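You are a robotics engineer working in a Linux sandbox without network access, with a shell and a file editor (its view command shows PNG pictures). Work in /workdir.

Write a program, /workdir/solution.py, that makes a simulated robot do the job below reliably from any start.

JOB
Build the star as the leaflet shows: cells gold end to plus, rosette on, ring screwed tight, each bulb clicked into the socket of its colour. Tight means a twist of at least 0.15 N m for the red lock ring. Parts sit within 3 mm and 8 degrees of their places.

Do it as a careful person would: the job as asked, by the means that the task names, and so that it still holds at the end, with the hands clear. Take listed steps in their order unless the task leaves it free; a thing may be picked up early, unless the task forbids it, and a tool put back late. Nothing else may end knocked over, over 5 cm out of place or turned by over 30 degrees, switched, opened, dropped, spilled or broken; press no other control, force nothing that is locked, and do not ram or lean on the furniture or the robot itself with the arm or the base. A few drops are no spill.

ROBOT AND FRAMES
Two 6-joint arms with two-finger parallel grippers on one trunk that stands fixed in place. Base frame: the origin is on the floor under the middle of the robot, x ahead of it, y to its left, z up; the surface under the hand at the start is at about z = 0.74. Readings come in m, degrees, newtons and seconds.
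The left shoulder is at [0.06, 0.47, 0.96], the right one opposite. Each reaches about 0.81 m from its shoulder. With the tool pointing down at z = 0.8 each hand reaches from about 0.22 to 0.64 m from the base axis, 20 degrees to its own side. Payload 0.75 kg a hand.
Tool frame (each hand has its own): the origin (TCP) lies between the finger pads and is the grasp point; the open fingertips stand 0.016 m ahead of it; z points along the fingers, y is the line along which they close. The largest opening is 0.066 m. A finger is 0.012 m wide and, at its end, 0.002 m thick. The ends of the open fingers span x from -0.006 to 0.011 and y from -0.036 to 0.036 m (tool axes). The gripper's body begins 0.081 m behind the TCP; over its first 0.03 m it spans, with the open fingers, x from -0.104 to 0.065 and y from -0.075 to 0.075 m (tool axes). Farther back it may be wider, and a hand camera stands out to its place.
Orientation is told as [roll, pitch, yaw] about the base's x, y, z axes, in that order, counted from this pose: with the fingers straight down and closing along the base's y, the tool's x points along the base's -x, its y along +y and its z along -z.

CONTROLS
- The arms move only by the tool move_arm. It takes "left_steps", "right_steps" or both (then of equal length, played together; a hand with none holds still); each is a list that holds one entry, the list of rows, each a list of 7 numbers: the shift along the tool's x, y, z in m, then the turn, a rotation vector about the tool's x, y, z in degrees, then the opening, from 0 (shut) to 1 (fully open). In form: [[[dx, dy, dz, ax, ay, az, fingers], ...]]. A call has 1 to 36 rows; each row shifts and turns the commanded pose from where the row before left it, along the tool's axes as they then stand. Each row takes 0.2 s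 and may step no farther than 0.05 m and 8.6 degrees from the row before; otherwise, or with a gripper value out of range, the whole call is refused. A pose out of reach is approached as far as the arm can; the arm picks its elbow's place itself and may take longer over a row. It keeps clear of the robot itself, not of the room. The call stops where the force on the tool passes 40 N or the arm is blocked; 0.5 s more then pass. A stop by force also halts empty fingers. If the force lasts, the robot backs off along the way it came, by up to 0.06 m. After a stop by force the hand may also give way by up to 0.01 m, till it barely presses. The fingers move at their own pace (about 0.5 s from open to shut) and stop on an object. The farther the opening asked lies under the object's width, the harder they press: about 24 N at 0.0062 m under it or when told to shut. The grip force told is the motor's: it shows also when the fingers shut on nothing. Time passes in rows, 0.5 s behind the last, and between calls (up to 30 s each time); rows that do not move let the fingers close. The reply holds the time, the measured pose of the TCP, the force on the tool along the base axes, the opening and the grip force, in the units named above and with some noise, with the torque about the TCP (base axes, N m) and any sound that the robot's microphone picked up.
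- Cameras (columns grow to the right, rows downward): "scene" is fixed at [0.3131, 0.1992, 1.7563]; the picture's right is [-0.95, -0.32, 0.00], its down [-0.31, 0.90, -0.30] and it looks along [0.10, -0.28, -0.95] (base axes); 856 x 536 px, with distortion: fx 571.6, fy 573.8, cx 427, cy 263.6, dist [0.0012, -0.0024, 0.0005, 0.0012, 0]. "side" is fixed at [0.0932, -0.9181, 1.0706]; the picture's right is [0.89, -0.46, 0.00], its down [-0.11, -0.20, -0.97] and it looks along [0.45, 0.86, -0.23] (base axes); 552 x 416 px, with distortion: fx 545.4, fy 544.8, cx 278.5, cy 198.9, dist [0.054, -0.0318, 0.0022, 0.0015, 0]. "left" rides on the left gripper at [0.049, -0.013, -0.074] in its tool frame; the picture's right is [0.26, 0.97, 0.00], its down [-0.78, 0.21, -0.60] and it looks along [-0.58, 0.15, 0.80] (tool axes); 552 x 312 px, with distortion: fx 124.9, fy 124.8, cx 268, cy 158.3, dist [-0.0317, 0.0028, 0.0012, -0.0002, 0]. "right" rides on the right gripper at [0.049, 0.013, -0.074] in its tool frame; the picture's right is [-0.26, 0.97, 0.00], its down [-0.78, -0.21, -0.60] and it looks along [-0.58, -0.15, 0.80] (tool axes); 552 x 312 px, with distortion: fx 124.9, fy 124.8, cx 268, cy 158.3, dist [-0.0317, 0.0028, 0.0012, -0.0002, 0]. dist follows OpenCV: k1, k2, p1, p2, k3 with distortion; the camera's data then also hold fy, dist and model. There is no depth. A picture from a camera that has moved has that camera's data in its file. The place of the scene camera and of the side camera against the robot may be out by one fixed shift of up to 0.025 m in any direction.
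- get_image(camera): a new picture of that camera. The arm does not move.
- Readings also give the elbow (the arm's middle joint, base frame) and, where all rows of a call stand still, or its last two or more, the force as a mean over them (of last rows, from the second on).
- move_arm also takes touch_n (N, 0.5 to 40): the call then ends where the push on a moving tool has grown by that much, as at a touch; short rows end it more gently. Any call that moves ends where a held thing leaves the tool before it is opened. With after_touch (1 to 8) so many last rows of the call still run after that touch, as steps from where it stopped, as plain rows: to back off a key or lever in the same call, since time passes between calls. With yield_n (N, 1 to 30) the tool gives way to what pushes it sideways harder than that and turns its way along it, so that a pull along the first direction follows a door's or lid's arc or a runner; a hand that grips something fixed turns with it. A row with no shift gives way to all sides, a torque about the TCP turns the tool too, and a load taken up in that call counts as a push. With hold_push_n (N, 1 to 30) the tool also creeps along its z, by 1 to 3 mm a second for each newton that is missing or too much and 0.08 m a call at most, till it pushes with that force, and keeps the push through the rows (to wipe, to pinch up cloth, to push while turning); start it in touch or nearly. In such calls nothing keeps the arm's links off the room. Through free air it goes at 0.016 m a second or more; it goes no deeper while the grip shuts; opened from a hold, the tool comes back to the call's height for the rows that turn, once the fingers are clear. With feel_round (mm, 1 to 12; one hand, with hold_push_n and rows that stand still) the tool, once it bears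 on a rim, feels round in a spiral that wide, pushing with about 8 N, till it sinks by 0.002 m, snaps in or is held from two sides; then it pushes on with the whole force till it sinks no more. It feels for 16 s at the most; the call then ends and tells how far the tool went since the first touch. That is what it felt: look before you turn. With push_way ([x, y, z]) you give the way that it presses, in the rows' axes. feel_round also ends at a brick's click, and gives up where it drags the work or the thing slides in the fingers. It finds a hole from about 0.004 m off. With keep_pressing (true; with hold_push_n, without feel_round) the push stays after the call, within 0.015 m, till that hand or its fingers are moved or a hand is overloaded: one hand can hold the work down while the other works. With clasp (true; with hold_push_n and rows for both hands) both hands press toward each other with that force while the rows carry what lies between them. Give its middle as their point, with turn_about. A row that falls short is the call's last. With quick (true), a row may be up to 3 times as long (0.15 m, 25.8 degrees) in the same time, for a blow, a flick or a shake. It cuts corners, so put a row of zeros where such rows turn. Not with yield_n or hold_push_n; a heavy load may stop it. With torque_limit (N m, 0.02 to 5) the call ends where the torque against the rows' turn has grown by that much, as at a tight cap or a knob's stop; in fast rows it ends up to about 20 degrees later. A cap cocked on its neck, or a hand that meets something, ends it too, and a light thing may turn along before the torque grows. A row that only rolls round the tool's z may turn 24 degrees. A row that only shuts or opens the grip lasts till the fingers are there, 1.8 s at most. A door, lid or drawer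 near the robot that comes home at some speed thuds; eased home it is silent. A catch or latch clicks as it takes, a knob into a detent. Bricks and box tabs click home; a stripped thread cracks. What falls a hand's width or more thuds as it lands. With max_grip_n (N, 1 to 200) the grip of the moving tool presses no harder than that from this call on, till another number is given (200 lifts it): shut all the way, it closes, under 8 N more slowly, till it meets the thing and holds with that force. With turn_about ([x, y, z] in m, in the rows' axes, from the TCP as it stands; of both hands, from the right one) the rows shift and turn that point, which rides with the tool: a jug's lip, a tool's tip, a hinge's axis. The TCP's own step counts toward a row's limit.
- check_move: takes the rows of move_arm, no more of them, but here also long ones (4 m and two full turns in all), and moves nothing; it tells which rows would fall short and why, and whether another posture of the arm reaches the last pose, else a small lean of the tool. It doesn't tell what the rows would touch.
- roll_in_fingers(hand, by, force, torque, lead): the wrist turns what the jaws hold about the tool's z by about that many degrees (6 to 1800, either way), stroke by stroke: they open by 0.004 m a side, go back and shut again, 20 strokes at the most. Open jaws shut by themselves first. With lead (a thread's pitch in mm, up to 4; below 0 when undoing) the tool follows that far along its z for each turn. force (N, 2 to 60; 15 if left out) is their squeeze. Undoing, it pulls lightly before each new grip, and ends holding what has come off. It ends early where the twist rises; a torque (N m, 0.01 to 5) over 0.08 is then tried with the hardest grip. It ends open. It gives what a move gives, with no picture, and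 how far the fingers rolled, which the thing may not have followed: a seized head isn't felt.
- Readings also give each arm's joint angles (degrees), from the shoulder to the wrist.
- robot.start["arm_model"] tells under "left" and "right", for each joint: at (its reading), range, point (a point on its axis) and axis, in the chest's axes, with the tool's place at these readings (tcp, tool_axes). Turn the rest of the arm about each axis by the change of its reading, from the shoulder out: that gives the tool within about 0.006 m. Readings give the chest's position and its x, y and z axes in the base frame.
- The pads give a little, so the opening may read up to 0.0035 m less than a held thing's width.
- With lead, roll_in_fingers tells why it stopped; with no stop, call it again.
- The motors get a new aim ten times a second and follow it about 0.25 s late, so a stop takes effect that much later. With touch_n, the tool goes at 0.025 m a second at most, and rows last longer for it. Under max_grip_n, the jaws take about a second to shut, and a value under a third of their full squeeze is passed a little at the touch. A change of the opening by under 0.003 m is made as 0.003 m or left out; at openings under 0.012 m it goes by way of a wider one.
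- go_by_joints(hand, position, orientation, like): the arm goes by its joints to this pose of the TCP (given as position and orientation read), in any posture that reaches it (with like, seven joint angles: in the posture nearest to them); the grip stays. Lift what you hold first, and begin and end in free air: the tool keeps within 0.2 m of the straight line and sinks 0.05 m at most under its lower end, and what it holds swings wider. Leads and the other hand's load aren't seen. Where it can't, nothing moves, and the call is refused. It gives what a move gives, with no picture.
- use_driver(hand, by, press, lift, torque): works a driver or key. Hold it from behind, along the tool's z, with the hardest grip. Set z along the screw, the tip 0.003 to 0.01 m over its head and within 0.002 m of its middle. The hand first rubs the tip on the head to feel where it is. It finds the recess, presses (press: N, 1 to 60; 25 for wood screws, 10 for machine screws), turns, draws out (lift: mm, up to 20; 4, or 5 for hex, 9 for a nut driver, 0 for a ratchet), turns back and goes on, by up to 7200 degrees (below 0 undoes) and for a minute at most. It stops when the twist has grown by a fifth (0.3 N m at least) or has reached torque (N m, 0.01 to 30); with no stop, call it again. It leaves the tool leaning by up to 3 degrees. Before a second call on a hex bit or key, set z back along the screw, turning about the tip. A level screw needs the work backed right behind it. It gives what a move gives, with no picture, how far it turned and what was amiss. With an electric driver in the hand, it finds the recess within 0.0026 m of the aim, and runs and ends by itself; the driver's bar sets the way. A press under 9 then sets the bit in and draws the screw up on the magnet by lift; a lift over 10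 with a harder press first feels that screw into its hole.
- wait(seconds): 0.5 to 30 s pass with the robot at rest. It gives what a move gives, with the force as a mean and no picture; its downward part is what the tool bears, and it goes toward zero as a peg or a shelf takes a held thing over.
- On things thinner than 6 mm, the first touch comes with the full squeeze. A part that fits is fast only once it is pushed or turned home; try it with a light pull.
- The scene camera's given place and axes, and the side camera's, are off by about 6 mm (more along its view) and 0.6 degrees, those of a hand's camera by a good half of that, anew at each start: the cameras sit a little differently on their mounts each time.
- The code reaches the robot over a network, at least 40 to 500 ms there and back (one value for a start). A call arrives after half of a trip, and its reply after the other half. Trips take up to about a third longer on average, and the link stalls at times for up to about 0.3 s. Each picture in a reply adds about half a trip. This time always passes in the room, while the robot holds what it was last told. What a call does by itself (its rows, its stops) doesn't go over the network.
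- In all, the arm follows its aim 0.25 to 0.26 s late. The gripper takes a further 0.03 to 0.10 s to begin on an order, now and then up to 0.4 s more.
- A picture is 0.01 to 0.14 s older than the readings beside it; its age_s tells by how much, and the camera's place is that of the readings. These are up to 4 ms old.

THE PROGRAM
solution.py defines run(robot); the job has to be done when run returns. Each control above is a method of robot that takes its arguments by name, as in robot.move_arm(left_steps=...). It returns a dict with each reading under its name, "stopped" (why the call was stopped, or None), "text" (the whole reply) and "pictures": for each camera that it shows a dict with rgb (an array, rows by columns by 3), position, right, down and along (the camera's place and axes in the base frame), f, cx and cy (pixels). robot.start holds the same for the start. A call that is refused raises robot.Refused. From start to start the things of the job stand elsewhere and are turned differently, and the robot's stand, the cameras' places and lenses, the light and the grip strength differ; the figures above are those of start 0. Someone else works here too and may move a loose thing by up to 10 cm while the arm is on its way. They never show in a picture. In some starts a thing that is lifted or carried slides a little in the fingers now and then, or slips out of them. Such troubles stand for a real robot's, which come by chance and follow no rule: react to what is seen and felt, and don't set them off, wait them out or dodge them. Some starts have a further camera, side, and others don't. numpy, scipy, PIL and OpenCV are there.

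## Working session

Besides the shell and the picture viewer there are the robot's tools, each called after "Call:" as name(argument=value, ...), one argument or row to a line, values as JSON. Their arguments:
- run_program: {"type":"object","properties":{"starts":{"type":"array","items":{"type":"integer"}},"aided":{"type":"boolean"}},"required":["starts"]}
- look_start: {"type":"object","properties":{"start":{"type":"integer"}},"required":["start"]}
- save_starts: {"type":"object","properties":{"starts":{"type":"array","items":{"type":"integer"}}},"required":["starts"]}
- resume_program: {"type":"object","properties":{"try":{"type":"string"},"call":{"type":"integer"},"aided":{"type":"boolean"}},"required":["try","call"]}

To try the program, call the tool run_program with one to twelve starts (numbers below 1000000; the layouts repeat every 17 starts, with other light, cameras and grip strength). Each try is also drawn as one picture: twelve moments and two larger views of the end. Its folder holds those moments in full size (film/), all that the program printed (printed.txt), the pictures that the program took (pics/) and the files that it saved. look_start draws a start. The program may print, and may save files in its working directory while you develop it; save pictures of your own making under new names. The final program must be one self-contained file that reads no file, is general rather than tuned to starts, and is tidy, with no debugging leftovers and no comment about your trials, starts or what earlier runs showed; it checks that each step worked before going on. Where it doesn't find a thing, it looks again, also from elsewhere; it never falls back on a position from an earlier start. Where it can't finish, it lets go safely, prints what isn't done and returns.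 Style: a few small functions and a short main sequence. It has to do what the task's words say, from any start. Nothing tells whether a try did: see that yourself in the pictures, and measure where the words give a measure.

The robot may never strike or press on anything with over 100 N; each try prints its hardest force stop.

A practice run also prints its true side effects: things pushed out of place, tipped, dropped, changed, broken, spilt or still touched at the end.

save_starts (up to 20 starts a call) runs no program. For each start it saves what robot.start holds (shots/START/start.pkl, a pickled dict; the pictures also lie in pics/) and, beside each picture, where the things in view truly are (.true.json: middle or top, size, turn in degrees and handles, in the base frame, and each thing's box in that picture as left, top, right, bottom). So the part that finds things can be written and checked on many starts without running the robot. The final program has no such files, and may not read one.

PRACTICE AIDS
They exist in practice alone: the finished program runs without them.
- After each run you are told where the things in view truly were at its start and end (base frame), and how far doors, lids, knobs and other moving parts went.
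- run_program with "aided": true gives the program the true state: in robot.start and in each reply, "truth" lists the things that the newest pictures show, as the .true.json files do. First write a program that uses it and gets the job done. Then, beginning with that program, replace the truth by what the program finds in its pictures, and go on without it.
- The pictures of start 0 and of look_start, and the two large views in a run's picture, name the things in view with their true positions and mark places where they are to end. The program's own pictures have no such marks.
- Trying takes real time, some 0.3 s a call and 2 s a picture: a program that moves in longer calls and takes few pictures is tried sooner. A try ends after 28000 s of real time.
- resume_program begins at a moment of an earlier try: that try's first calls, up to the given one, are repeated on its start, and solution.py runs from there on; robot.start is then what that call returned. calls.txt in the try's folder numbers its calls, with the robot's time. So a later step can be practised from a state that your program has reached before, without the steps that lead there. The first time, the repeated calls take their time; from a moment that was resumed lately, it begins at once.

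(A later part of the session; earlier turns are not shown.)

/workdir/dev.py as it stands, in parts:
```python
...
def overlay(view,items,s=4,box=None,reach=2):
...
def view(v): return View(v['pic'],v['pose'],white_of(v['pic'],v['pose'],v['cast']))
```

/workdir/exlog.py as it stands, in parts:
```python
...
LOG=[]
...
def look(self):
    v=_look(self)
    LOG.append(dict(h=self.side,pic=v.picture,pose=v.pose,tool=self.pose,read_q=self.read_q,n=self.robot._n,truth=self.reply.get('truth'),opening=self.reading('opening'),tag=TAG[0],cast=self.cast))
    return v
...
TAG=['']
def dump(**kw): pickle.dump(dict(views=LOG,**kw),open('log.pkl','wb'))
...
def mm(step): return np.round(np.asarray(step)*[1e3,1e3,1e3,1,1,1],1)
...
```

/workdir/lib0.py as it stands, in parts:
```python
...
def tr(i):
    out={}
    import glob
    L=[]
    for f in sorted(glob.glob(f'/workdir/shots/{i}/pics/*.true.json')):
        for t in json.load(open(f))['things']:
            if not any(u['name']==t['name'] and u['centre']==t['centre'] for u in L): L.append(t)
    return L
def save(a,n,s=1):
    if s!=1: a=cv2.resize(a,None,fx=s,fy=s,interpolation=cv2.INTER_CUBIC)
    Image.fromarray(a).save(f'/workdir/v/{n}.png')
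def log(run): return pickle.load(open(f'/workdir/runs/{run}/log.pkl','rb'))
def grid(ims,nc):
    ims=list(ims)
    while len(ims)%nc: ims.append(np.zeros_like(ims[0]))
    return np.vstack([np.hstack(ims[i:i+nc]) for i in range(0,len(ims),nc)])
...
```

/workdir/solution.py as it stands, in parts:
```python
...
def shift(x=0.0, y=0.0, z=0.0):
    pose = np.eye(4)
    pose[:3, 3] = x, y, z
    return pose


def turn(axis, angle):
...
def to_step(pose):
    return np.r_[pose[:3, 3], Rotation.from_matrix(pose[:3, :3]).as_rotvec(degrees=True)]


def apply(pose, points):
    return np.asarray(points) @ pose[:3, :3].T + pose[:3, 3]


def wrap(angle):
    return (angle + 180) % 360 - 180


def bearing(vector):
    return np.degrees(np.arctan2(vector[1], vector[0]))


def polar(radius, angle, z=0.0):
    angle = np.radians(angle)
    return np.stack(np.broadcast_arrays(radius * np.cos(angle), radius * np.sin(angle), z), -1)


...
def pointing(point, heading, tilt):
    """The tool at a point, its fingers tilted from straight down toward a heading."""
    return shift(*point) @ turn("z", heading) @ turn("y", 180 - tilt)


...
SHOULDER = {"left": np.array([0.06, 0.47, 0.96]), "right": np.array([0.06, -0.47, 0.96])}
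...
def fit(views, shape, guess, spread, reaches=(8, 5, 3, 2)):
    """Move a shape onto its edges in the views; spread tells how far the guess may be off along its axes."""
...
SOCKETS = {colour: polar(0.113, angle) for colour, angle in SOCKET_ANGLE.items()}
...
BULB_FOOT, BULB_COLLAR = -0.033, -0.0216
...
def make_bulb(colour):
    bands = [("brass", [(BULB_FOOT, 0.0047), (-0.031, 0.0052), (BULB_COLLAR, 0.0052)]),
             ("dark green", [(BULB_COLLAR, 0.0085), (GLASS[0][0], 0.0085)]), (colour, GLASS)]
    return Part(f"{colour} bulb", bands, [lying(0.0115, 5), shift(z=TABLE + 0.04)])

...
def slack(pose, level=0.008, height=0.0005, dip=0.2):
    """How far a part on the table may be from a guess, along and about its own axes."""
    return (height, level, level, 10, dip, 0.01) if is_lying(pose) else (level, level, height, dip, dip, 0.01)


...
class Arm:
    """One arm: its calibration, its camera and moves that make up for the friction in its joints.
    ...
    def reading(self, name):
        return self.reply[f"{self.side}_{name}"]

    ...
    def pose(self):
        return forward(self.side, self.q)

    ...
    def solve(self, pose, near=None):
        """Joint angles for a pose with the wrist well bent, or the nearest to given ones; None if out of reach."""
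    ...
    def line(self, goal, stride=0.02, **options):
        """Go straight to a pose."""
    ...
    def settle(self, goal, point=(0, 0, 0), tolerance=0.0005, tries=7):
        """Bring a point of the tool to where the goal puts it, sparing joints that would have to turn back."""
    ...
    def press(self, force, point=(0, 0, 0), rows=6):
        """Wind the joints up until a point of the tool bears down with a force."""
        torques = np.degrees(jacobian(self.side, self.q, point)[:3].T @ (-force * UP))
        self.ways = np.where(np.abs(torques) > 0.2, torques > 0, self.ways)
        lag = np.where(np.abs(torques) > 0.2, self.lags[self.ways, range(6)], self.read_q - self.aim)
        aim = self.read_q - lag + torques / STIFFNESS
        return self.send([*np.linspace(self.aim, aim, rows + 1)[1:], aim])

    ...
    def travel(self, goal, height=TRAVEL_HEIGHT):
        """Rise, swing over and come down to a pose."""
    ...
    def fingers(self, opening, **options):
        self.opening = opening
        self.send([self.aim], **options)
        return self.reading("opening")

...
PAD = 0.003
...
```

```bash
cd /workdir; cat src/50_arm.py src/60_planning.py; cat exlog.py e5.py dev.py lib0.py
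```

```text
# -------------------------------------------------------------------- arms

FULL_OPENING = 0.066
TRAVEL_HEIGHT = 0.90
# How far each joint rests from its aim after turning backward (row 0) or forward (row 1), and its N m per degree.
LAGS = np.array([[0.12, 2.2, 0.9, 0.2, 0.35, 0.15], [-0.12, 0.0, -0.15, -0.18, -0.25, -0.15]])
STIFFNESS = np.array([0.75, 4.6, 4.0, 1.36, 0.65, 0.18])
# Points of the gripper that may hang lowest.
HAND_CORNERS = np.array([[0, 0, 0.016], [0.065, 0, -0.081], [-0.104, 0, -0.094], [0, 0.075, -0.081], [0, -0.075, -0.081]])


def between(a, b, part):
    step = to_step(inv(a) @ b)
    return a @ from_step(part * step)


def row_count(a, b, stride, swing=6.0):
    step = to_step(inv(a) @ b)
    return int(max(norm(step[:3]) / stride, norm(step[3:]) / swing)) + 1


class Arm:
    """One arm: its calibration, its camera and moves that make up for the friction in its joints.

    Joint angles here are true ones, the readings plus the calibrated offsets.
    """

    def __init__(self, robot, side):
        self.robot, self.side, self.reply = robot, side, robot.start
        self.offsets, self.mount_error, self.cast = np.zeros(6), np.zeros(6), None
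        self.command = self.read_pose()
        self.mount = inv(self.command) @ camera_pose(robot.start["pictures"][side])
        self.read_q = self.aim = self.read_joints(self.command)
        self.opening = FULL_OPENING
        self.lags, self.ways = LAGS.copy(), np.zeros(6, int)

    def reading(self, name):
        return self.reply[f"{self.side}_{name}"]

    def read_pose(self):
        roll, pitch, yaw = self.reading("orientation")
        return (shift(*self.reading("position")) @ turn("z", yaw) @ turn("y", pitch) @ turn("x", roll)
                @ turn("y", 180))

    def read_joints(self, pose, doubt=0.04):
        """The joint readings, made finer by the tool pose read with them."""
        q = np.delete(self.reading("joint angles"), 2) * ([-1, 1, 1, -1, 1, -1] if self.side == "left" else 1)
        scale = np.repeat([1e-4, 0.05], 3)
        for _ in range(1 if doubt < 0.1 else 2):
            here = forward(self.side, q)
            miss = np.r_[pose[:3, 3] - here[:3, 3], to_step(pose @ inv(here))[3:]] / scale
            slopes = jacobian(self.side, q, np.zeros(3)) / scale[:, None]
            q = q + np.linalg.solve(slopes.T @ slopes + np.eye(6) / doubt**2, slopes.T @ miss)
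        return q

    @property
    def q(self):
        return self.read_q + self.offsets

    @property
    def pose(self):
        return forward(self.side, self.q)

    def camera(self, tool):
        return tool @ self.mount @ from_step(self.mount_error)

    def look(self):
        picture = self.robot.get_image(camera=self.side)["pictures"][self.side]
        self.read_q = self.read_joints(camera_pose(picture) @ inv(self.mount), 0.5)
        pose = self.camera(self.pose)
        return View(picture, pose, white_of(picture, pose, self.cast))

    def find_mount(self):
        """Tell from the outline of the fingers how the camera truly sits on the hand."""
        view = self.look()
        view.pose = self.mount
        found = fit([view], finger_shape(self.reading("opening")), np.eye(4), (0.003, 0.003, 0.004, 0.3, 0.3, 0.3),
                    (16, 10, 6, 4, 2))
        self.mount_error = to_step(inv(self.mount) @ inv(found.pose) @ self.mount)
        return found.count > 45

    def solve(self, pose, near=None):
        """Joint angles for a pose with the wrist well bent, or the nearest to given ones; None if out of reach."""
        options = [q for q in postures(self.side, pose)
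                   if np.all((q - self.offsets > JOINT_LOW - (near is not None) * 4)
                             & (q - self.offsets < JOINT_HIGH + (near is not None) * 4))]
        if near is not None:
            return min(options, key=lambda q: np.abs(q - near).sum(), default=None)
        return next((q for q in options if q[4] > 20), None)

    def take(self, reply):
        self.reply = reply
        self.read_q = self.read_joints(self.read_pose())
        if "commanded pose is now" in (reply["stopped"] or ""):
            self.command, self.aim = self.read_pose(), self.read_q

    def send(self, aims, **options):
        """Play a list of motor aims as rows; tells whether they ran to their end."""
        rows = []
        for aim in aims:
            start, end = self.command, forward(self.side, aim)
            count = row_count(start, end, 0.048, 8.4)
            step = to_step(inv(start) @ between(start, end, 1 / count))
            for k in range(1, count + 1):
                pose = between(start, end, k / count)
                rows.append([*to_step(inv(self.command) @ pose).tolist(), self.opening / FULL_OPENING])
                self.command = pose
            self.aim = aim
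        for first in range(0, len(rows), 36):
            self.take(self.robot.move_arm(**{f"{self.side}_steps": [rows[first:first + 36]]}, **options))
            if self.reply["stopped"]:
                return False
        return True

    def follow(self, path, hold=1, free=True, **options):
        """Go through joint angles, each joint aiming ahead by its lag; in free air the lags are learnt."""
        aims, start, last, lag = [], self.q, self.q, self.read_q - self.aim
        for q in path:
            turning = np.abs(q - last) > 0.02
            self.ways = np.where(turning, q > last, self.ways)
            lag = np.where(turning, self.lags[self.ways, range(6)], lag)
            last = np.where(turning, q, last)
            aims.append(last - self.offsets - lag)
        done = self.send(aims + aims[-1:] * hold, **options)
        if done and free:
            short = np.clip(self.q - last, -0.8, 0.8) * (last != start)
            self.lags[self.ways, range(6)] += short
            self.lags[1 - self.ways, range(6)] += short * [0.6, 0.1, 0.4, 0.6, 0.5, 0.6]
            middle, band = (self.lags - LAGS).mean(0), LAGS[0] - LAGS[1]
            half = np.clip((self.lags[0] - self.lags[1]) / 2, 0.2 * band, 0.8 * band)
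            self.lags = LAGS.mean(0) + np.clip(middle, -1.2, 1.2) + [half, -half]
        return done

    def line(self, goal, stride=0.02, **options):
        """Go straight to a pose."""
        start, path = self.pose, [self.q]
        count = row_count(start, goal, stride)
        for k in range(1, count + 1):
            path.append(self.solve(between(start, goal, k / count), path[-1]))
            if path[-1] is None:
                raise Trouble(f"the {self.side} hand cannot reach a pose")
        return self.follow(path[1:], **options)

    def settle(self, goal, point=(0, 0, 0), tolerance=0.0005, tries=7):
        """Bring a point of the tool to where the goal puts it, sparing joints that would have to turn back."""
        allowed = np.array([tolerance, tolerance, 0.001 + tolerance, 1.2, 1.2, 1.2])
        for _ in range(tries):
            miss = np.r_[apply(goal, point) - apply(self.pose, point), to_step(goal @ inv(self.pose))[3:]] / allowed
            if np.abs(miss).max() < 1:
                break
            slopes, choices = jacobian(self.side, self.q, point) / allowed[:, None], []
            for used in list(product((0, 1), repeat=6))[1:]:
                some = slopes * used
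                step = np.linalg.solve(some.T @ some + np.eye(6) / 4, some.T @ miss)
                doubt = used * np.where((step > 0) == self.ways, 0.02, 0.15 * (LAGS[0] - LAGS[1]))
                choices.append((norm(slopes @ step - miss)**2 + norm(slopes * doubt)**2, step))
            self.follow([self.q + min(choices, key=lambda choice: choice[0])[1]])

    def press(self, force, point=(0, 0, 0), rows=6):
        """Wind the joints up until a point of the tool bears down with a force."""
        torques = np.degrees(jacobian(self.side, self.q, point)[:3].T @ (-force * UP))
        self.ways = np.where(np.abs(torques) > 0.2, torques > 0, self.ways)
        lag = np.where(np.abs(torques) > 0.2, self.lags[self.ways, range(6)], self.read_q - self.aim)
        aim = self.read_q - lag + torques / STIFFNESS
        return self.send([*np.linspace(self.aim, aim, rows + 1)[1:], aim])

    def raised(self, q, height):
        """The same tool attitude with the whole gripper above a height, as far as the arm reaches."""
        pose = forward(self.side, q)
        rise = max(0.0, height - apply(pose, HAND_CORNERS)[:, 2].min())
        inward = (SHOULDER[self.side] - pose[:3, 3]) * [1, 1, 0]
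        for draw in np.arange(0, 0.2, 0.02):
            higher = self.solve(shift(*(rise * UP + draw * inward)) @ pose, q)
            if higher is not None:
                return higher
        return q

    def sweep(self, a, b, stride=0.035):
        count = max(row_count(forward(self.side, a), forward(self.side, b), stride), int(np.abs(b - a).max() / 7) + 1)
        return [a + (b - a) * k / count for k in range(1, count + 1)]

    def travel(self, goal, height=TRAVEL_HEIGHT):
        """Rise, swing over and come down to a pose."""
        end = self.solve(goal)
        if end is None:
            raise Trouble(f"the {self.side} hand cannot reach a pose")
        up, over = self.raised(self.q, height), self.raised(end, height)
        path = (self.sweep(self.q, up) + [self.raised(q, height) for q in self.sweep(up, over)]
                + self.sweep(over, end, 0.025))
        if not self.follow(path, hold=2):
            raise Trouble(f"the {self.side} hand was {self.reply['stopped']}")

    def fingers(self, opening, **options):
        self.opening = opening
        self.send([self.aim], **options)
        return self.reading("opening")

    def park(self):
        sign = np.sign(SHOULDER[self.side][1])
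        rest = pointing([0.25, 0.6 * sign, 1.0], 35 * sign, 0)
        if gap(self.pose, rest) > 0.03:
            self.travel(rest)

    def anchor(self):
        """Command the present aim as an absolute pose, so that both sides count rows from the same one."""
        roll, pitch, yaw = Rotation.from_matrix((self.command @ turn("y", 180))[:3, :3]).as_euler("xyz", degrees=True)
        self.take(self.robot.go_by_joints(hand=self.side, position=self.command[:3, 3].tolist(),
                                          orientation=[roll, pitch, yaw]))


# ------------------------------------------------------------- calibration

Sighting = namedtuple("Sighting", "arm session read_q seen root")


def sight_star(arm, session, guess):
    """Measure the star in the hand camera's frame; None if it cannot be made out."""
    view = arm.look()
    loose = (0.02, 0.02, 0.015, 5, 5, 6)
    found = fit([view], star_shape, guess, loose, (10, 7, 4, 3, 2))
    if found.count < 150:
        other = find_star(view, loose)
        other = other and fit([view], star_shape, other.pose, loose)
        found = other if other and other.count > found.count else found
    if found.count < 100:
        return None
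    if arm.cast is None:
        white = white_of(view.picture, view.pose, None)
        arm.cast = white / white[0]
    covariance = inv(found.weights + np.diag(1 / np.square(loose))) + np.diag(np.repeat([0.0005, 0.1], 3)**2)
    return Sighting(arm, session, arm.read_q, inv(view.pose) @ found.pose, np.linalg.cholesky(inv(covariance)).T)


def calibrate(arms, sightings, stars):
    """Fit joint offsets and camera mounts so that all sightings of a session agree; gives the stars' poses."""
    spread = np.r_[np.tile([2, 0.5, 0.5, 4, 2, 4, 0.0005, 0.0005, 0.0007, 0.2, 0.2, 0.2], 2), 0.002,
                   np.tile([0.1, 0.1, 30], len(stars))]
    mounts = [arm.mount_error for arm in arms]

    def unpack(values):
        values = values * spread
        for k, arm in enumerate(arms):
            arm.offsets, arm.mount_error = values[12 * k:12 * k + 6], mounts[k] + values[12 * k + 6:12 * k + 12]
        return [shift(star[0, 3] + x, star[1, 3] + y, TABLE + values[24]) @ turn("z", bearing(star[:, 0]) + yaw)
                for star, (x, y, yaw) in zip(stars, values[25:].reshape(-1, 3))]

    def misses(values):
        poses = unpack(values)
        return np.concatenate([values] + [
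            root @ to_step(inv(arm.camera(forward(arm.side, q + arm.offsets)) @ seen) @ poses[session])
            for arm, session, q, seen, root in sightings])

    rough = least_squares(misses, np.zeros(len(spread)), max_nfev=6)
    return unpack(least_squares(misses, rough.x, loss="soft_l1", f_scale=2, max_nfev=10).x)



# ---------------------------------------------------------------- planning

GRID = 0.002
PAD = 0.003
Grasp = namedtuple("Grasp", "cost arm tool width")


def cell_of(points):
    index = np.round((points[..., :2] - MAP_CORNER) / GRID).astype(int)
    return tuple(np.clip(index[..., k], 0, round(MAP_SIZE[k] / GRID) - 1) for k in (0, 1))


def widen(heights, margin):
    return cv2.dilate(heights, cv2.getStructuringElement(cv2.MORPH_ELLIPSE, (2 * round(margin / GRID) + 1,) * 2))


class Relief:
    """The heights of everything on the table, to tell where a hand has room."""

    def __init__(self, ground, clouds):
        self.heights = ground.copy()
        for points in clouds:
            np.maximum.at(self.heights, cell_of(points), points[:, 2].astype(np.float32))
        self.widened = [widen(self.heights, margin) for margin in (0.002, 0.006, 0.012)]

    def crowding(self, tool, opening):
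        """0 where the hand has ample room, 1 or 2 where it has less and None where it does not fit."""
        finger = FINGER_POINTS + [0, opening / 2, 0]
        fingers, body = apply(tool, np.r_[finger, finger * [1, -1, 1]]), apply(tool, HAND_POINTS)

        def room(points, level):
            return (points[:, 2] - self.widened[level][cell_of(points)]).min()

        if room(fingers, 0) < 0.0005 or room(body, 1) < 0.004:
            return None
        return int(room(fingers, 1) < 0.0005) + int(room(body, 2) < 0.009)


def strain(arm, tool):
    """How near a pose is to the arm's limits, and None if it is beyond them."""
    q = arm.solve(tool)
    if q is None or arm.solve(shift(z=0.03) @ tool, q) is None:
        return None
    spare = np.minimum(q - arm.offsets - JOINT_LOW, JOINT_HIGH - q + arm.offsets)
    return (np.maximum(0, 1 - spare / [10, 12, 20, 25, 10, 25])**2).sum() + max(0, 1 - (q[4] - 20) / 15)**2

import pickle,time
LOG=[]
np.set_printoptions(linewidth=200,suppress=True,precision=2)
_look=Arm.look
def look(self):
    v=_look(self)
    LOG.append(dict(h=self.side,pic=v.picture,pose=v.pose,tool=self.pose,read_q=self.read_q,n=self.robot._n,truth=self.reply.get('truth'),opening=self.reading('opening'),tag=TAG[0],cast=self.cast))
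    return v
Arm.look=look
TAG=['']
def dump(**kw): pickle.dump(dict(views=LOG,**kw),open('log.pkl','wb'))
def true(r,name): return [t for t in r['truth'] if t['name']==name]
def mm(step): return np.round(np.asarray(step)*[1e3,1e3,1e3,1,1,1],1)
def scene(robot):
    p=robot.get_image(camera='scene')['pictures']['scene'];pose=camera_pose(p);return View(p,pose,white_of(p,pose,None))
def setup(robot):
    arms=[Arm(robot,s) for s in('left','right')]
    for a in arms: a.park();a.anchor()
    v=scene(robot);star=find_star(v).pose
    S=[]
    for a in arms:
        hd=bearing(star[:3,3]-SHOULDER[a.side])
        for dh,tilt,roll,z in((0,25,0,.93),(35,35,0,.88),(30,10,-60,.9),(0,0,0,.87),(-30,10,60,.9),(-35,35,0,.88),(0,45,0,.87)):
            for back in np.arange(-.02,.3,.02):
                T=pointing(star[:3,3]*[1,1,0]-polar(back,hd,-z),hd+dh,tilt)@turn('z',roll)
                if a.solve(T) is not None: break
            else: continue
            a.travel(T,.85);s=sight_star(a,0,star)
            print(a.side,back.round(2),mm(to_step(inv(T)@a.pose)),s is not None)
            if s:
                S.append(s)
        a.park()
    star=calibrate(arms,S,[star])[0]
    for a in arms: print(a.side,a.offsets,mm(a.mount_error),a.lags.round(2).tolist())
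    print('star',star[:3,3]*1e3,bearing(star[:,0]))
    for s in S: print(mm(to_step(inv(s.arm.camera(forward(s.arm.side,s.read_q+s.arm.offsets))@s.seen)@star)))
    return arms,star
def snap(robot,tag,cams=('side',)):
    for c in cams:
        try: LOG.append(dict(h=c,pic=robot.get_image(camera=c)['pictures'][c],tag=tag))
        except robot.Refused: pass
def err(a,T,pt=(0,0,0)): return np.round((apply(a.pose,pt)-apply(T,pt))*1e3,1)
def heard(a): return [l for l in a.reply['text'].split('\n') if not l.startswith(('left','right','chest','time'))]
def run(robot):
  try:
    arms=[Arm(robot,s) for s in('left','right')]
    for a in arms:
        a.park();a.anchor();TAG[0]='fingers';print(a.find_mount(),mm(a.mount_error))
        for o in(.046,.026,.012,.066): a.fingers(o);a.look()
    TAG[0]='cal'
    v=scene(robot);star=find_star(v).pose
    S=[]
    for a in arms:
        hd=bearing(star[:3,3]-SHOULDER[a.side])
        for dh,tilt,roll,z in((0,25,0,.93),(35,35,0,.88),(30,10,-60,.9),(0,0,0,.87),(-30,10,60,.9),(-35,35,0,.88)):
            for back in np.arange(-.02,.3,.02):
                T=pointing(star[:3,3]*[1,1,0]-polar(back,hd,-z),hd+dh,tilt)@turn('z',roll)
                if a.solve(T) is not None: break
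            else: continue
            a.travel(T,.85);s=sight_star(a,0,star)
            if s: S.append(s)
        a.park()
    star=calibrate(arms,S,[star])[0]
    for a in arms: print(a.side,a.offsets,mm(a.mount_error),a.lags.round(2).tolist())
    print('star',star[:3,3]*1e3,bearing(star[:,0]),np.std([mm(to_step(inv(s.arm.camera(forward(s.arm.side,s.read_q+s.arm.offsets))@s.seen)@star)) for s in S],0))
    v=scene(robot);f=fit([v],star_shape,find_star(v).pose,(.02,.02,.02,.6,.6,2));v.pose=star@inv(f.pose)@v.pose
    taken=[(apply(star,c),.022) for c in SOCKETS.values()]+[(star[:3,3],.07)]
    parts=[make_bulb(c) for c in ['white',*SOCKETS]]
    for p in parts: f=spot(v,p,taken);p.pose=f and f.pose
    for a in arms: a.anchor()
    pickle.dump(dict(n=robot._n,star=star,parts={p.name:p.pose for p in parts},arms=[{k:x for k,x in a.__dict__.items() if k not in('robot','reply')} for a in arms]),open('state.pkl','wb'))
    print(robot._n)
  finally: dump()
import glob,sys
for _f in sorted(glob.glob('/workdir/src/[0-9]*.py')): exec(compile(open(_f).read(),_f,'exec'))
from lib0 import *
np.set_printoptions(linewidth=200,suppress=True,precision=2)
def star_true(things):
    t=[t for t in things if t['name']=='star frame'][0]
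    return shift(*t['centre'][:2],TABLE)@turn('z',t['yaw'])@shift(y=-.0151)
def overlay(view,items,s=4,box=None,reach=2):
    im=cv2.resize(view.picture['rgb'],None,fx=s,fy=s,interpolation=cv2.INTER_CUBIC);allu=[]
    for shape,pose in items:
        P,N,U,hit=find_edges(view,shape,pose,reach);u=view.project(apply(pose,P));allu.append(u[u[:,0]>-1e3])
        for a,b,h in zip(u,U,hit):
            if np.abs(a).max()<3000:
                cv2.circle(im,tuple(np.round((a+.5)*s-.5).astype(int).tolist()),1,(0,255,255) if h else (255,0,255),-1)
                if h: cv2.line(im,tuple(np.round((a+.5)*s-.5).astype(int).tolist()),tuple(np.round((b+.5)*s-.5).astype(int).tolist()),(0,255,255))
    if box is None: return im
    if len(box)==2:
        c=np.concatenate(allu);c=(c.min(0)+c.max(0))/2 if len(c) else np.array([276,156]);H,W=view.rgb.shape[:2]
        x=int(np.clip(c[0]-box[0]/2,0,W-box[0]));y=int(np.clip(c[1]-box[1]/2,0,H-box[1]));box=(x,y,x+box[0],y+box[1])
    return im[box[1]*s:box[3]*s,box[0]*s:box[2]*s]
def mk(n): return make_bulb(n.split()[0]) if n.endswith('bulb') else {'penlight cell':make_cell,'gold rosette':make_rosette,'red lock ring':make_ring}.get(n,lambda:None)()
def view(v): return View(v['pic'],v['pose'],white_of(v['pic'],v['pose'],v['cast']))
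import pickle,json,numpy as np,cv2
from PIL import Image
def st(i): return pickle.load(open(f'/workdir/shots/{i}/start.pkl','rb'))
def tr(i):
    out={}
    import glob
    L=[]
    for f in sorted(glob.glob(f'/workdir/shots/{i}/pics/*.true.json')):
        for t in json.load(open(f))['things']:
            if not any(u['name']==t['name'] and u['centre']==t['centre'] for u in L): L.append(t)
    return L
def save(a,n,s=1):
    if s!=1: a=cv2.resize(a,None,fx=s,fy=s,interpolation=cv2.INTER_CUBIC)
    Image.fromarray(a).save(f'/workdir/v/{n}.png')
def log(run): return pickle.load(open(f'/workdir/runs/{run}/log.pkl','rb'))
def grid(ims,nc):
    ims=list(ims)
    while len(ims)%nc: ims.append(np.zeros_like(ims[0]))
    return np.vstack([np.hstack(ims[i:i+nc]) for i in range(0,len(ims),nc)])
def plot(series,w=330,h=260,title='',xr=None,yr=None):
    im=np.full((h,w,3),255,np.uint8)
    X=np.concatenate([np.asarray(s[0]) for s in series]);Y=np.concatenate([np.asarray(s[1]) for s in series])
    x0,x1=xr or (X.min(),X.max()+1e-9);y0,y1=yr or (Y.min(),Y.max()+1e-9)
    f=lambda x,y:(int(10+(x-x0)/(x1-x0)*(w-20)),int(h-10-(y-y0)/(y1-y0)*(h-30)))
    cv2.line(im,f(x0,0),f(x1,0),(200,200,200));cv2.line(im,f(0,y0),f(0,y1),(200,200,200))
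    for s in series:
        pts=[f(x,y) for x,y in zip(s[0],s[1])]
        for p in pts: cv2.circle(im,p,2,s[2],-1)
        if len(s)>3: cv2.polylines(im,[np.array(pts)],False,s[2])
    cv2.putText(im,f'{title} x{x0:.1f}..{x1:.1f} y{y0:.2f}..{y1:.2f}',(3,13),0,.42,(0,0,0));cv2.rectangle(im,(0,0),(w-1,h-1),(0,0,0))
    return im
```

View /workdir/start0/pics/000_scene.png

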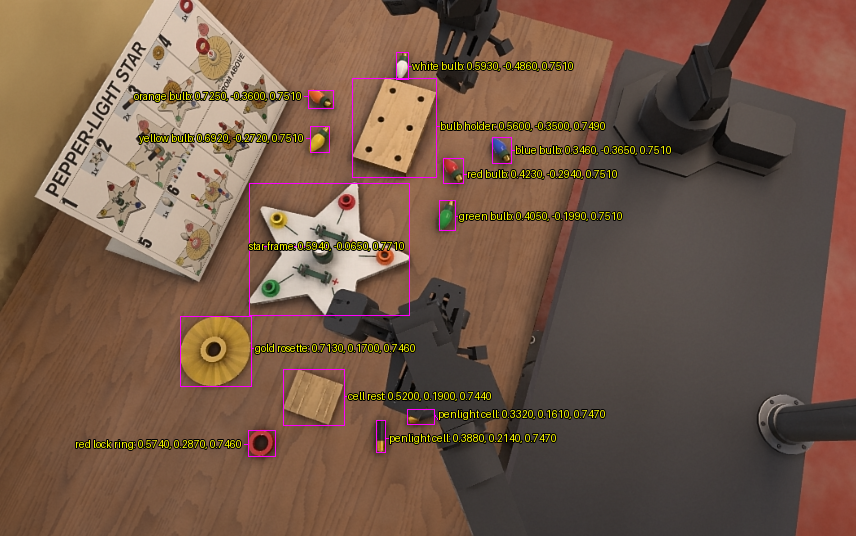

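```bash
cd /workdir; ls runs; ls runs/010_start3 runs/010_start3/pics | head -80; cat runs/010_start3/printed.txt; tail -5 runs/010_start3/calls.txt; python3 -c "
from lib0 import *
for t in tr(3): print({k:v for k,v in t.items() if k not in('box',)})
"
```

```text
002_start0
003_start0
003_start3
003_start5
004_start3
006_start0
006_start11
006_start19
007_start19
007_start3
008_start19
008_start3
009_start19
010_start19
010_start3
runs/010_start3:
calls.txt
film
film.png
log.pkl
pics
printed.txt
solution.py
state.pkl

runs/010_start3/pics:
000_left.json
000_left.png
000_right.json
000_right.png
000_scene.json
000_scene.png
000_side.json
000_side.png
004_left.json
004_left.png
006_left.json
006_left.png
008_left.json
008_left.png
010_left.json
010_left.png
013_left.json
013_left.png
016_right.json
016_right.png
019_right.json
019_right.png
021_right.json
021_right.png
023_right.json
023_right.png
025_right.json
025_right.png
026_scene.json
026_scene.png
029_left.json
029_left.png
031_left.json
031_left.png
034_left.json
034_left.png
036_left.json
036_left.png
039_left.json
039_left.png
041_left.json
041_left.png
046_right.json
046_right.png
048_right.json
048_right.png
051_right.json
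051_right.png
053_right.json
053_right.png
056_right.json
056_right.png
058_right.json
058_right.png
061_scene.json
061_scene.png
True [ 0.9  1.8 -3.7  0.1  0.1 -0.2]
True [-0.9  1.4  1.3  0.   0.3  0.1]
left [ 0.76 -0.15 -0.07 -1.23  1.98  3.3 ] [ 0.7  1.9 -3.8  0.1  0.1 -0.2] [[-0.04, 2.22, 0.33, 0.5, 0.44, 0.09], [-0.4, 1.34, -0.26, 0.0, 0.2, -0.16]]
right [ 1.06  0.08  0.33 -2.23 -0.66 -1.03] [-0.7  1.5  0.8  0.   0.3  0.1] [[0.42, 2.19, 0.51, 0.2, 0.0, 0.54], [0.07, 0.7, -0.14, -0.26, -0.58, 0.06]]
star [460.68 -36.12 738.5 ] 173.40533927551934 [0.27 0.24 0.24 0.09 0.08 0.06]
53
48 80.1 s get_image
49 86.8 s move_arm
50 87.8 s get_image
51 95.4 s go_by_joints
52 96.2 s go_by_joints
{'name': 'star frame', 'centre': [0.461, -0.05, 0.771], 'size': [0.301, 0.286, 0.063], 'yaw': 173.0, 'tilt': 0, 'foot_top_z': [0.74, 0.803]}
{'name': 'gold rosette', 'centre': [0.699, 0.26, 0.746], 'size': [0.122, 0.122, 0.013], 'yaw': 61.0, 'tilt': 0, 'foot_top_z': [0.74, 0.753]}
{'name': 'green bulb', 'centre': [0.358, -0.336, 0.751], 'size': [0.023, 0.023, 0.06], 'yaw': 20.0, 'tilt': 95, 'foot_top_z': [0.734, 0.769]}
{'name': 'white bulb', 'centre': [0.655, -0.263, 0.751], 'size': [0.023, 0.023, 0.06], 'yaw': -73.0, 'tilt': 95, 'foot_top_z': [0.734, 0.769]}
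{'name': 'red bulb', 'centre': [0.318, -0.426, 0.751], 'size': [0.023, 0.023, 0.06], 'yaw': -65.0, 'tilt': 95, 'foot_top_z': [0.734, 0.769]}
{'name': 'orange bulb', 'centre': [0.635, -0.356, 0.751], 'size': [0.023, 0.023, 0.06], 'yaw': -164.0, 'tilt': 95, 'foot_top_z': [0.734, 0.769]}
{'name': 'blue bulb', 'centre': [0.472, -0.518, 0.751], 'size': [0.023, 0.023, 0.06], 'yaw': 113.0, 'tilt': 95, 'foot_top_z': [0.734, 0.769]}
{'name': 'yellow bulb', 'centre': [0.419, -0.352, 0.751], 'size': [0.023, 0.023, 0.06], 'yaw': 169.0, 'tilt': 95, 'foot_top_z': [0.734, 0.769]}
{'name': 'penlight cell', 'centre': [0.363, 0.227, 0.747], 'size': [0.05, 0.014, 0.014], 'yaw': 113.0, 'tilt': 18, 'foot_top_z': [0.738, 0.756]}
{'name': 'penlight cell', 'centre': [0.457, 0.185, 0.753], 'size': [0.05, 0.014, 0.014], 'yaw': -122.0, 'tilt': 4, 'foot_top_z': [0.746, 0.76]}
{'name': 'red lock ring', 'centre': [0.504, 0.316, 0.746], 'size': [0.04, 0.04, 0.013], 'yaw': 176.0, 'tilt': 0, 'foot_top_z': [0.74, 0.753]}
{'name': 'bulb holder', 'centre': [0.51, -0.35, 0.749], 'size': [0.19, 0.11, 0.018], 'yaw': -90.0, 'tilt': 0, 'foot_top_z': [0.74, 0.758]}
{'name': 'cell rest', 'centre': [0.437, 0.197, 0.744], 'size': [0.07, 0.084, 0.008], 'yaw': -122.0, 'tilt': 0, 'foot_top_z': [0.74, 0.748]}
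```

```bash
cd /workdir; cat > mkres.py <<'EOF'
"""mkres.py state.pkl exp.py : build solution.py for a resumed run with an embedded state"""
import sys,base64,glob
src=''.join(open(f).read() for f in sorted(glob.glob('src/[0-9]*.py')))
st=base64.b64encode(open(sys.argv[1],'rb').read()).decode()
open('solution.py','w').write(src+open('exlog.py').read()+open('exhelp.py').read()+f'\nimport base64\nSTATE=base64.b64decode("{st}")\n'+open(sys.argv[2]).read())
compile(open('solution.py').read(),'solution.py','exec')
EOF
cat > exhelp.py <<'EOF'

def snap(robot,tag,cams=('side',)):
    for c in cams:
        try: LOG.append(dict(h=c,pic=robot.get_image(camera=c)['pictures'][c],tag=tag))
        except robot.Refused: pass
def err(a,T,pt=(0,0,0)): return np.round((apply(a.pose,pt)-apply(T,pt))*1e3,1)
def heard(a): return [l for l in a.reply['text'].split('\n') if not l.startswith(('left','right','chest','time'))]
def restore(robot):
    S=pickle.loads(STATE);arms=[]
    for d in S['arms']:
        a=Arm.__new__(Arm);a.__dict__.update(d);a.robot=robot;a.reply=robot.start;arms.append(a)
    return S,arms
def keep(robot,arms,**kw):
    pickle.dump(dict(n=robot._n,arms=[{k:x for k,x in a.__dict__.items() if k not in('robot','reply')} for a in arms],**kw),open('state.pkl','wb'))
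EOF
cat > e6.py <<'EOF'
def squared(G):
    """in-hand pose centred and square to the pads"""
    z=G[:3,2]*[1,0,1];z/=norm(z);H=shift(G[0,3],0,G[2,3]);H[:3,:3]=np.c_[np.cross([0,1,0],z),[0,1,0],z];return H
def run(robot):
  try:
    S,(L,R)=restore(robot);star=S['star'];a=R
    for colour,lean in(('red',-38),):
        p=make_bulb(colour);p.pose=S['parts'][p.name]
        grasp=lambda:pointing(p.pose[:3,3],bearing(p.pose[:,2]),lean)@shift(-PAD,0,-.008)
        a.fingers(.036);TAG[0]='hover'
        a.travel(shift(z=.045)@grasp());v=a.look()
        f=fit([v],p.shape,p.pose,slack(p.pose));print('fit',f.count,round(f.share,2),mm(to_step(inv(p.pose)@f.pose)));p.pose=f.pose
        T=grasp();a.line(shift(z=.015)@T,.01);print(err(a,shift(z=.015)@T));a.settle(shift(z=.015)@T,(PAD,0,.008));print(err(a,shift(z=.015)@T))
        a.line(T,.004);print('down',err(a,T));a.settle(T,(PAD,0,.008),.001);print('down',err(a,T),a.reading('force'))
        TAG[0]='open';v=a.look();f=fit([v],p.shape,p.pose,slack(p.pose));print('fit',f.count,round(f.share,2),mm(to_step(inv(p.pose)@f.pose)))
        G0=inv(a.pose)@p.pose
        print('closed',a.fingers(0),a.reading('finger_force'),err(a,T),heard(a));G=squared(inv(a.pose)@p.pose);print('G',mm(to_step(G)))
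        TAG[0]='closed';a.look();snap(robot,'closed')
        a.line(shift(z=.05)@T,.01);TAG[0]='lifted';v=a.look()
        f=fit([v],p.shape,a.pose@G,(.002,.0003,.002,.5,4,.01));print('held',f.count,round(f.share,2),mm(to_step(inv(a.pose@G)@f.pose)),a.reading('opening'))
        seat=star@shift(*SOCKETS[colour])@shift(z=.0476)
        hd=bearing(seat[:3,3]-SHOULDER['right'])+15
        T=min((seat@turn('z',s)@inv(G) for s in range(0,360,5)),key=lambda T:abs(wrap(bearing(T[:,2])-hd)))
        foot=apply(G,[0,0,BULB_FOOT])
        a.travel(shift(z=.04)@T);TAG[0]='over';v=a.look()
        f=fit([v],star_shape,star,(.003,.003,.001,.3,.3,2));print('star',f.count,mm(to_step(inv(star)@f.pose)))
        f=fit([v],p.shape,a.pose@G,(.002,.0003,.002,.5,4,.01));print('held',f.count,round(f.share,2),mm(to_step(inv(a.pose@G)@f.pose)))
        # watcher
        eye=seat[:3,3]+polar(.07,hd+80,.03)
        for tilt in(25,35,45):
          for dh in(0,-20,20):
            W=pointing(eye,hd-100+dh,tilt+20)
            if L.solve(W) is not None: break
          else: continue
          break
        print('watch',tilt,dh,L.solve(W))
        H=shift(z=.0155)@T
        a.line(shift(z=.02)@T,.005);a.settle(H,foot);print('hover',err(a,H,foot),mm(to_step(inv(H)@a.pose)));TAG[0]='near';v=a.look();snap(robot,'near')
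        f=fit([v],star_shape,star,(.003,.003,.001,.3,.3,2));print('star',f.count,mm(to_step(inv(star)@f.pose)))
        keep(robot,[L,R],star=star,parts=S['parts'],G=G,T=T);print('n',robot._n)
        for z in(.011,.007,.003,0):
            a.line(shift(z=z)@T,.001,free=False);print(z,err(a,T,foot),a.reading('force'),heard(a))
        TAG[0]='in';a.look()
        for F in(5,10,15,20,25):
            a.press(F,foot);print(F,err(a,T,foot),a.reading('force'),heard(a))
            if 'click' in a.reply['text']: break
        TAG[0]='pressed';a.look();snap(robot,'pressed')
        a.press(0,foot);a.fingers(.034);print(err(a,T,foot));a.line(shift(z=.05)@T,.01);TAG[0]='after';a.look();snap(robot,'after',('side','scene'))
  finally: dump()
EOF
python3 mkres.py runs/010_start3/state.pkl e6.py
```

```text
(no output)
```

Call:
resume_program(
  try="010_start3",
  call=52,
  aided=true,
)

```text
start 3: the program ran to its end; ended at 151 s after 40 calls; force stops 0; side effects: none; picture: runs/011_start3/film.png
truly, at the start (base frame, m): star frame middle [0.461, -0.05, 0.771], turned 173.0 degrees; gold rosette middle [0.699, 0.26, 0.746], turned 61.0 degrees; green bulb middle [0.358, -0.336, 0.751], turned 20.0 degrees; white bulb middle [0.655, -0.263, 0.751], turned -73.0 degrees; red bulb middle [0.318, -0.426, 0.751], turned -65.0 degrees; orange bulb middle [0.635, -0.356, 0.751], turned -164.0 degrees; blue bulb middle [0.472, -0.518, 0.751], turned 113.0 degrees; yellow bulb middle [0.419, -0.352, 0.751], turned 169.0 degrees; penlight cell middle [0.363, 0.227, 0.747], turned 113.0 degrees; penlight cell middle [0.457, 0.185, 0.753], turned -122.0 degrees; red lock ring middle [0.504, 0.316, 0.746], turned 176.0 degrees; bulb holder middle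 [0.51, -0.35, 0.749], turned -90.0 degrees; cell rest middle [0.437, 0.197, 0.744], turned -122.0 degrees
truly, at the end (base frame, m): star frame middle [0.46, -0.05, 0.771], turned 173.0 degrees; gold rosette middle [0.699, 0.26, 0.746], turned 61.0 degrees; green bulb middle [0.358, -0.336, 0.751], turned 20.0 degrees; white bulb middle [0.655, -0.263, 0.751], turned -73.0 degrees; red bulb middle [0.449, -0.181, 0.765], turned 143.0 degrees; orange bulb middle [0.635, -0.356, 0.751], turned -164.0 degrees; blue bulb middle [0.472, -0.518, 0.751], turned 113.0 degrees; yellow bulb middle [0.419, -0.352, 0.751], turned 169.0 degrees; penlight cell middle [0.363, 0.227, 0.747], turned 113.0 degrees; penlight cell middle [0.457, 0.185, 0.753], turned -122.0 degrees; red lock ring middle [0.504, 0.316, 0.746], turned 176.0 degrees; bulb holder middle [0.51, -0.35, 0.749], turned -90.0 degrees; cell rest middle [0.437, 0.197, 0.744], turned -122.0 degrees; leaflet middle [0.851, -0.08, 0.873], turned -96.0 degrees
fit 52 0.83 [ 0.1  3.8 -0.5 -0.2  0.   0. ]
[0.2 0.8 0.8]
[-0.2 -0.2  0.4]
down [1.6 0.4 0.2]
down [-0.9 -0.4 -0.1] [-6.9, -1.2, 4.1]
fit 50 0.79 [ 0.2  0.3  0.3  0.3 -0.   0. ]
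closed 0.0213 30.9 [-0.6 -0.5 -0.2] []
G [   2.5    0.     7.5   -0.  -123.5   -0. ]
held 45 0.71 [ 2.1  0.1  0.5 -0.  -1.3  0. ] 0.0213
star 148 [ 1.2 -3.8  1.  -0.1 -0.1 -0. ]
held 27 0.43 [ 1.2  0.2  0.3 -0.1  1.7 -0. ]
watch 25 0 [-62.94  49.59  70.82  38.53  20.09 -49.45]
hover [-0.2 -0.4  0.2] [ 0.2 -0.3 -0.6 -0.4 -0.2  0. ]
star 111 [ 1.7 -3.8  1.8 -0.1  0.   0.1]
n 23
0.011 [ 2.4 -0.5 13.2] [-7.2, -6.2, 5.9] []
0.007 [ 4.4  1.  13.2] [-6.8, -5.2, 11.1] []
0.003 [ 5.4  2.4 13.2] [-3.6, -4.1, 12.1] []
0 [ 6.4  3.5 13. ] [-2.2, -1.6, 13.6] []
5 [ 6.4  3.5 13. ] [0.2, 0.0, 9.7] []
10 [ 6.   2.8 12.7] [4.3, 2.8, 15.3] []
15 [ 4.8  0.7 12.8] [1.0, 5.0, 20.9] []
20 [ 4.6 -6.6  9.6] [3.5, 5.5, 25.0] []
25 [-12.3 -29.1 -21.7] [-0.1, 2.6, 12.2] []
[-10.  -32.6 -21.5]
```

```bash
cd /workdir; cat > t.py <<'EOF'
from dev import *
import sys
Lg=log('011_start3')['views']
print([(v['h'],v['tag']) for v in Lg])
ims=[v['pic']['rgb'][60:290,130:410] for v in Lg if v['h']=='right']
save(grid(ims,3),'a',2)
EOF
python3 t.py
```

```text
[('right', 'hover'), ('right', 'open'), ('right', 'closed'), ('side', 'closed'), ('right', 'lifted'), ('right', 'over'), ('right', 'near'), ('side', 'near'), ('right', 'in'), ('right', 'pressed'), ('side', 'pressed'), ('right', 'after'), ('side', 'after'), ('scene', 'after')]
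```

View /workdir/v/a.png

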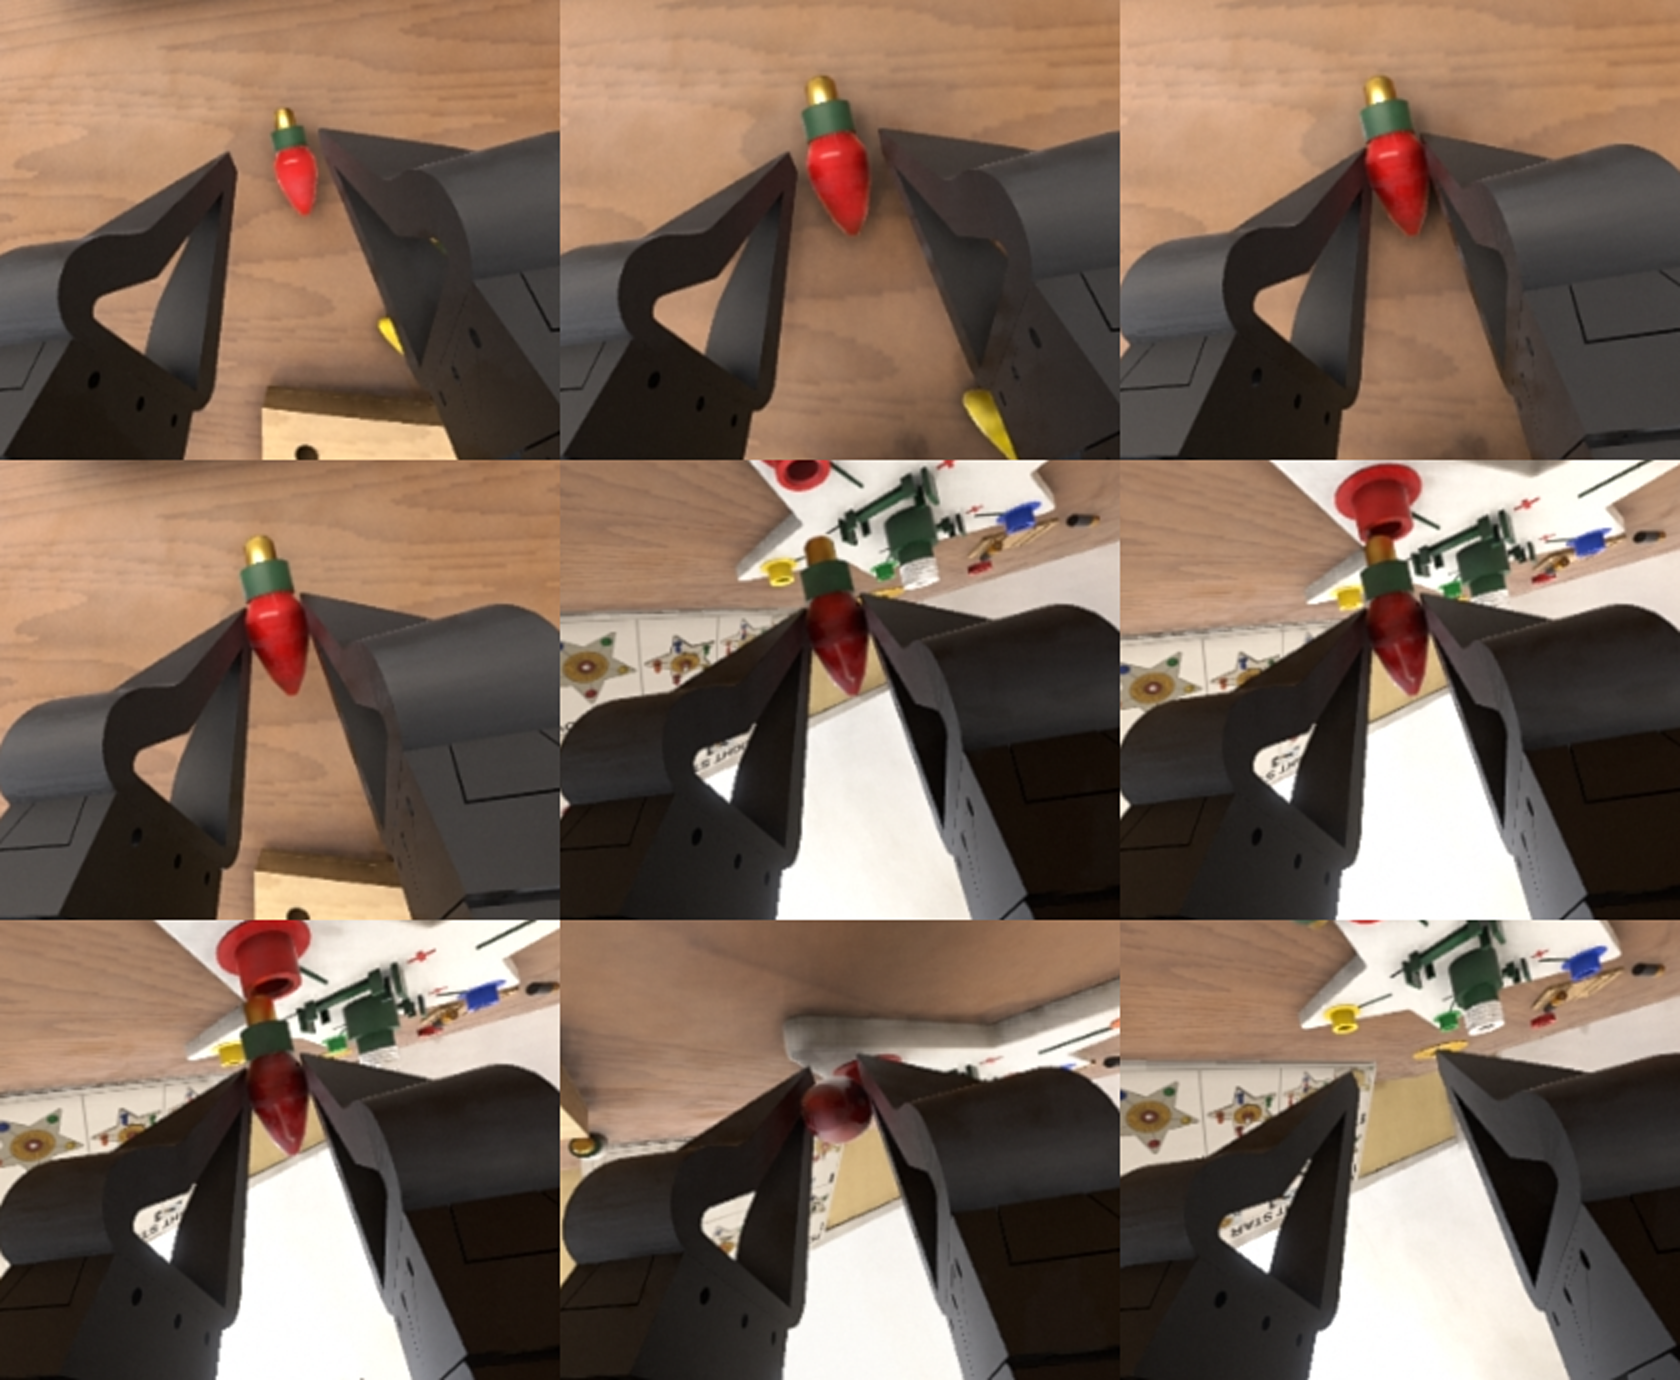

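```bash
cd /workdir; cat > t.py <<'EOF'
from dev import *
import sys
Lg=log('011_start3')['views'];S=pickle.load(open('runs/011_start3/state.pkl','rb'));star=S['star'];G=S['G']
mm=lambda s:np.round(np.asarray(s)*[1e3,1e3,1e3,1,1,1],2)
ims=[]
p=make_bulb('red')
for v in Lg:
    if v['h']!='right': continue
    V=view(v)
    if v['tag'] in('over','near','in','after'):
        loose=(.02,.02,.02,5,5,5)
        f=fit([V],star_shape,star,loose,(10,7,4,3,2));C=inv(f.weights+np.diag(1/np.square(loose)))
        print(v['tag'],f.count,mm(to_step(inv(star)@f.pose)),'sd',mm(np.sqrt(np.diag(C))),'socket',((apply(inv(star)@f.pose,SOCKETS['red'])-SOCKETS['red'])*1e3),v['read_q'])
        items=[(star_shape,f.pose)]
    else: items=[]
    if v['tag'] in('closed','lifted','over','near','in'):
        sp=(.002,.0003,.002,.5,4,.01)
        g=fit([V],p.shape,v['tool']@G,sp);C=inv(g.weights+np.diag(1/np.square(sp)));print('   held',v['tag'],g.count,mm(to_step(inv(v['tool']@G)@g.pose)),mm(np.sqrt(np.diag(C))));items.append((p.shape,g.pose))
    if v['tag'] in('lifted','near'): ims.append(overlay(V,items,5,(150,0,420,190)))
save(grid(ims,1),'a')
EOF
python3 t.py
```

```text
   held closed 42 [ 1.21  0.17  0.53 -0.23 -0.39  0.  ] [0.58 0.14 0.2  0.36 1.35 0.01]
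   held lifted 45 [ 2.07  0.13  0.46 -0.03 -1.28  0.  ] [0.57 0.14 0.19 0.35 1.29 0.01]
over 149 [ 1.15 -3.89  1.03 -0.13 -0.13  0.03] sd [0.15 0.3  0.2  0.13 0.12 0.1 ] socket [ 1.09 -3.89  0.77] [  32.19   26.29  122.84  145.91   29.7  -157.89]
   held over 27 [ 1.23  0.2   0.29 -0.05  1.68 -0.  ] [0.87 0.17 0.21 0.38 2.39 0.01]
near 117 [ 1.79 -3.91  1.94 -0.23  0.12  0.12] sd [0.18 0.45 0.22 0.14 0.12 0.15] socket [ 1.55 -3.91  1.49] [  31.42   31.02  122.09  148.41   33.76 -161.51]
   held near 25 [ 0.74  0.14  0.42 -0.11  2.44  0.  ] [0.9  0.18 0.21 0.41 2.42 0.01]
in 106 [ 1.59 -4.08  1.57 -0.28 -0.03  0.25] sd [0.19 0.46 0.21 0.14 0.11 0.15] socket [ 1.09 -4.09  1.01] [  31.53   32.68  121.35  151.46   36.02 -163.98]
   held in 15 [ 0.33  0.07  0.47 -0.07  2.59  0.  ] [0.99 0.19 0.32 0.45 3.21 0.01]
after 127 [ 1.57 -3.74  1.14 -0.2  -0.11  0.  ] sd [0.14 0.37 0.22 0.15 0.11 0.1 ] socket [ 1.57 -3.74  0.75] [  31.67   24.77  122.75  144.12   28.63 -155.97]
```

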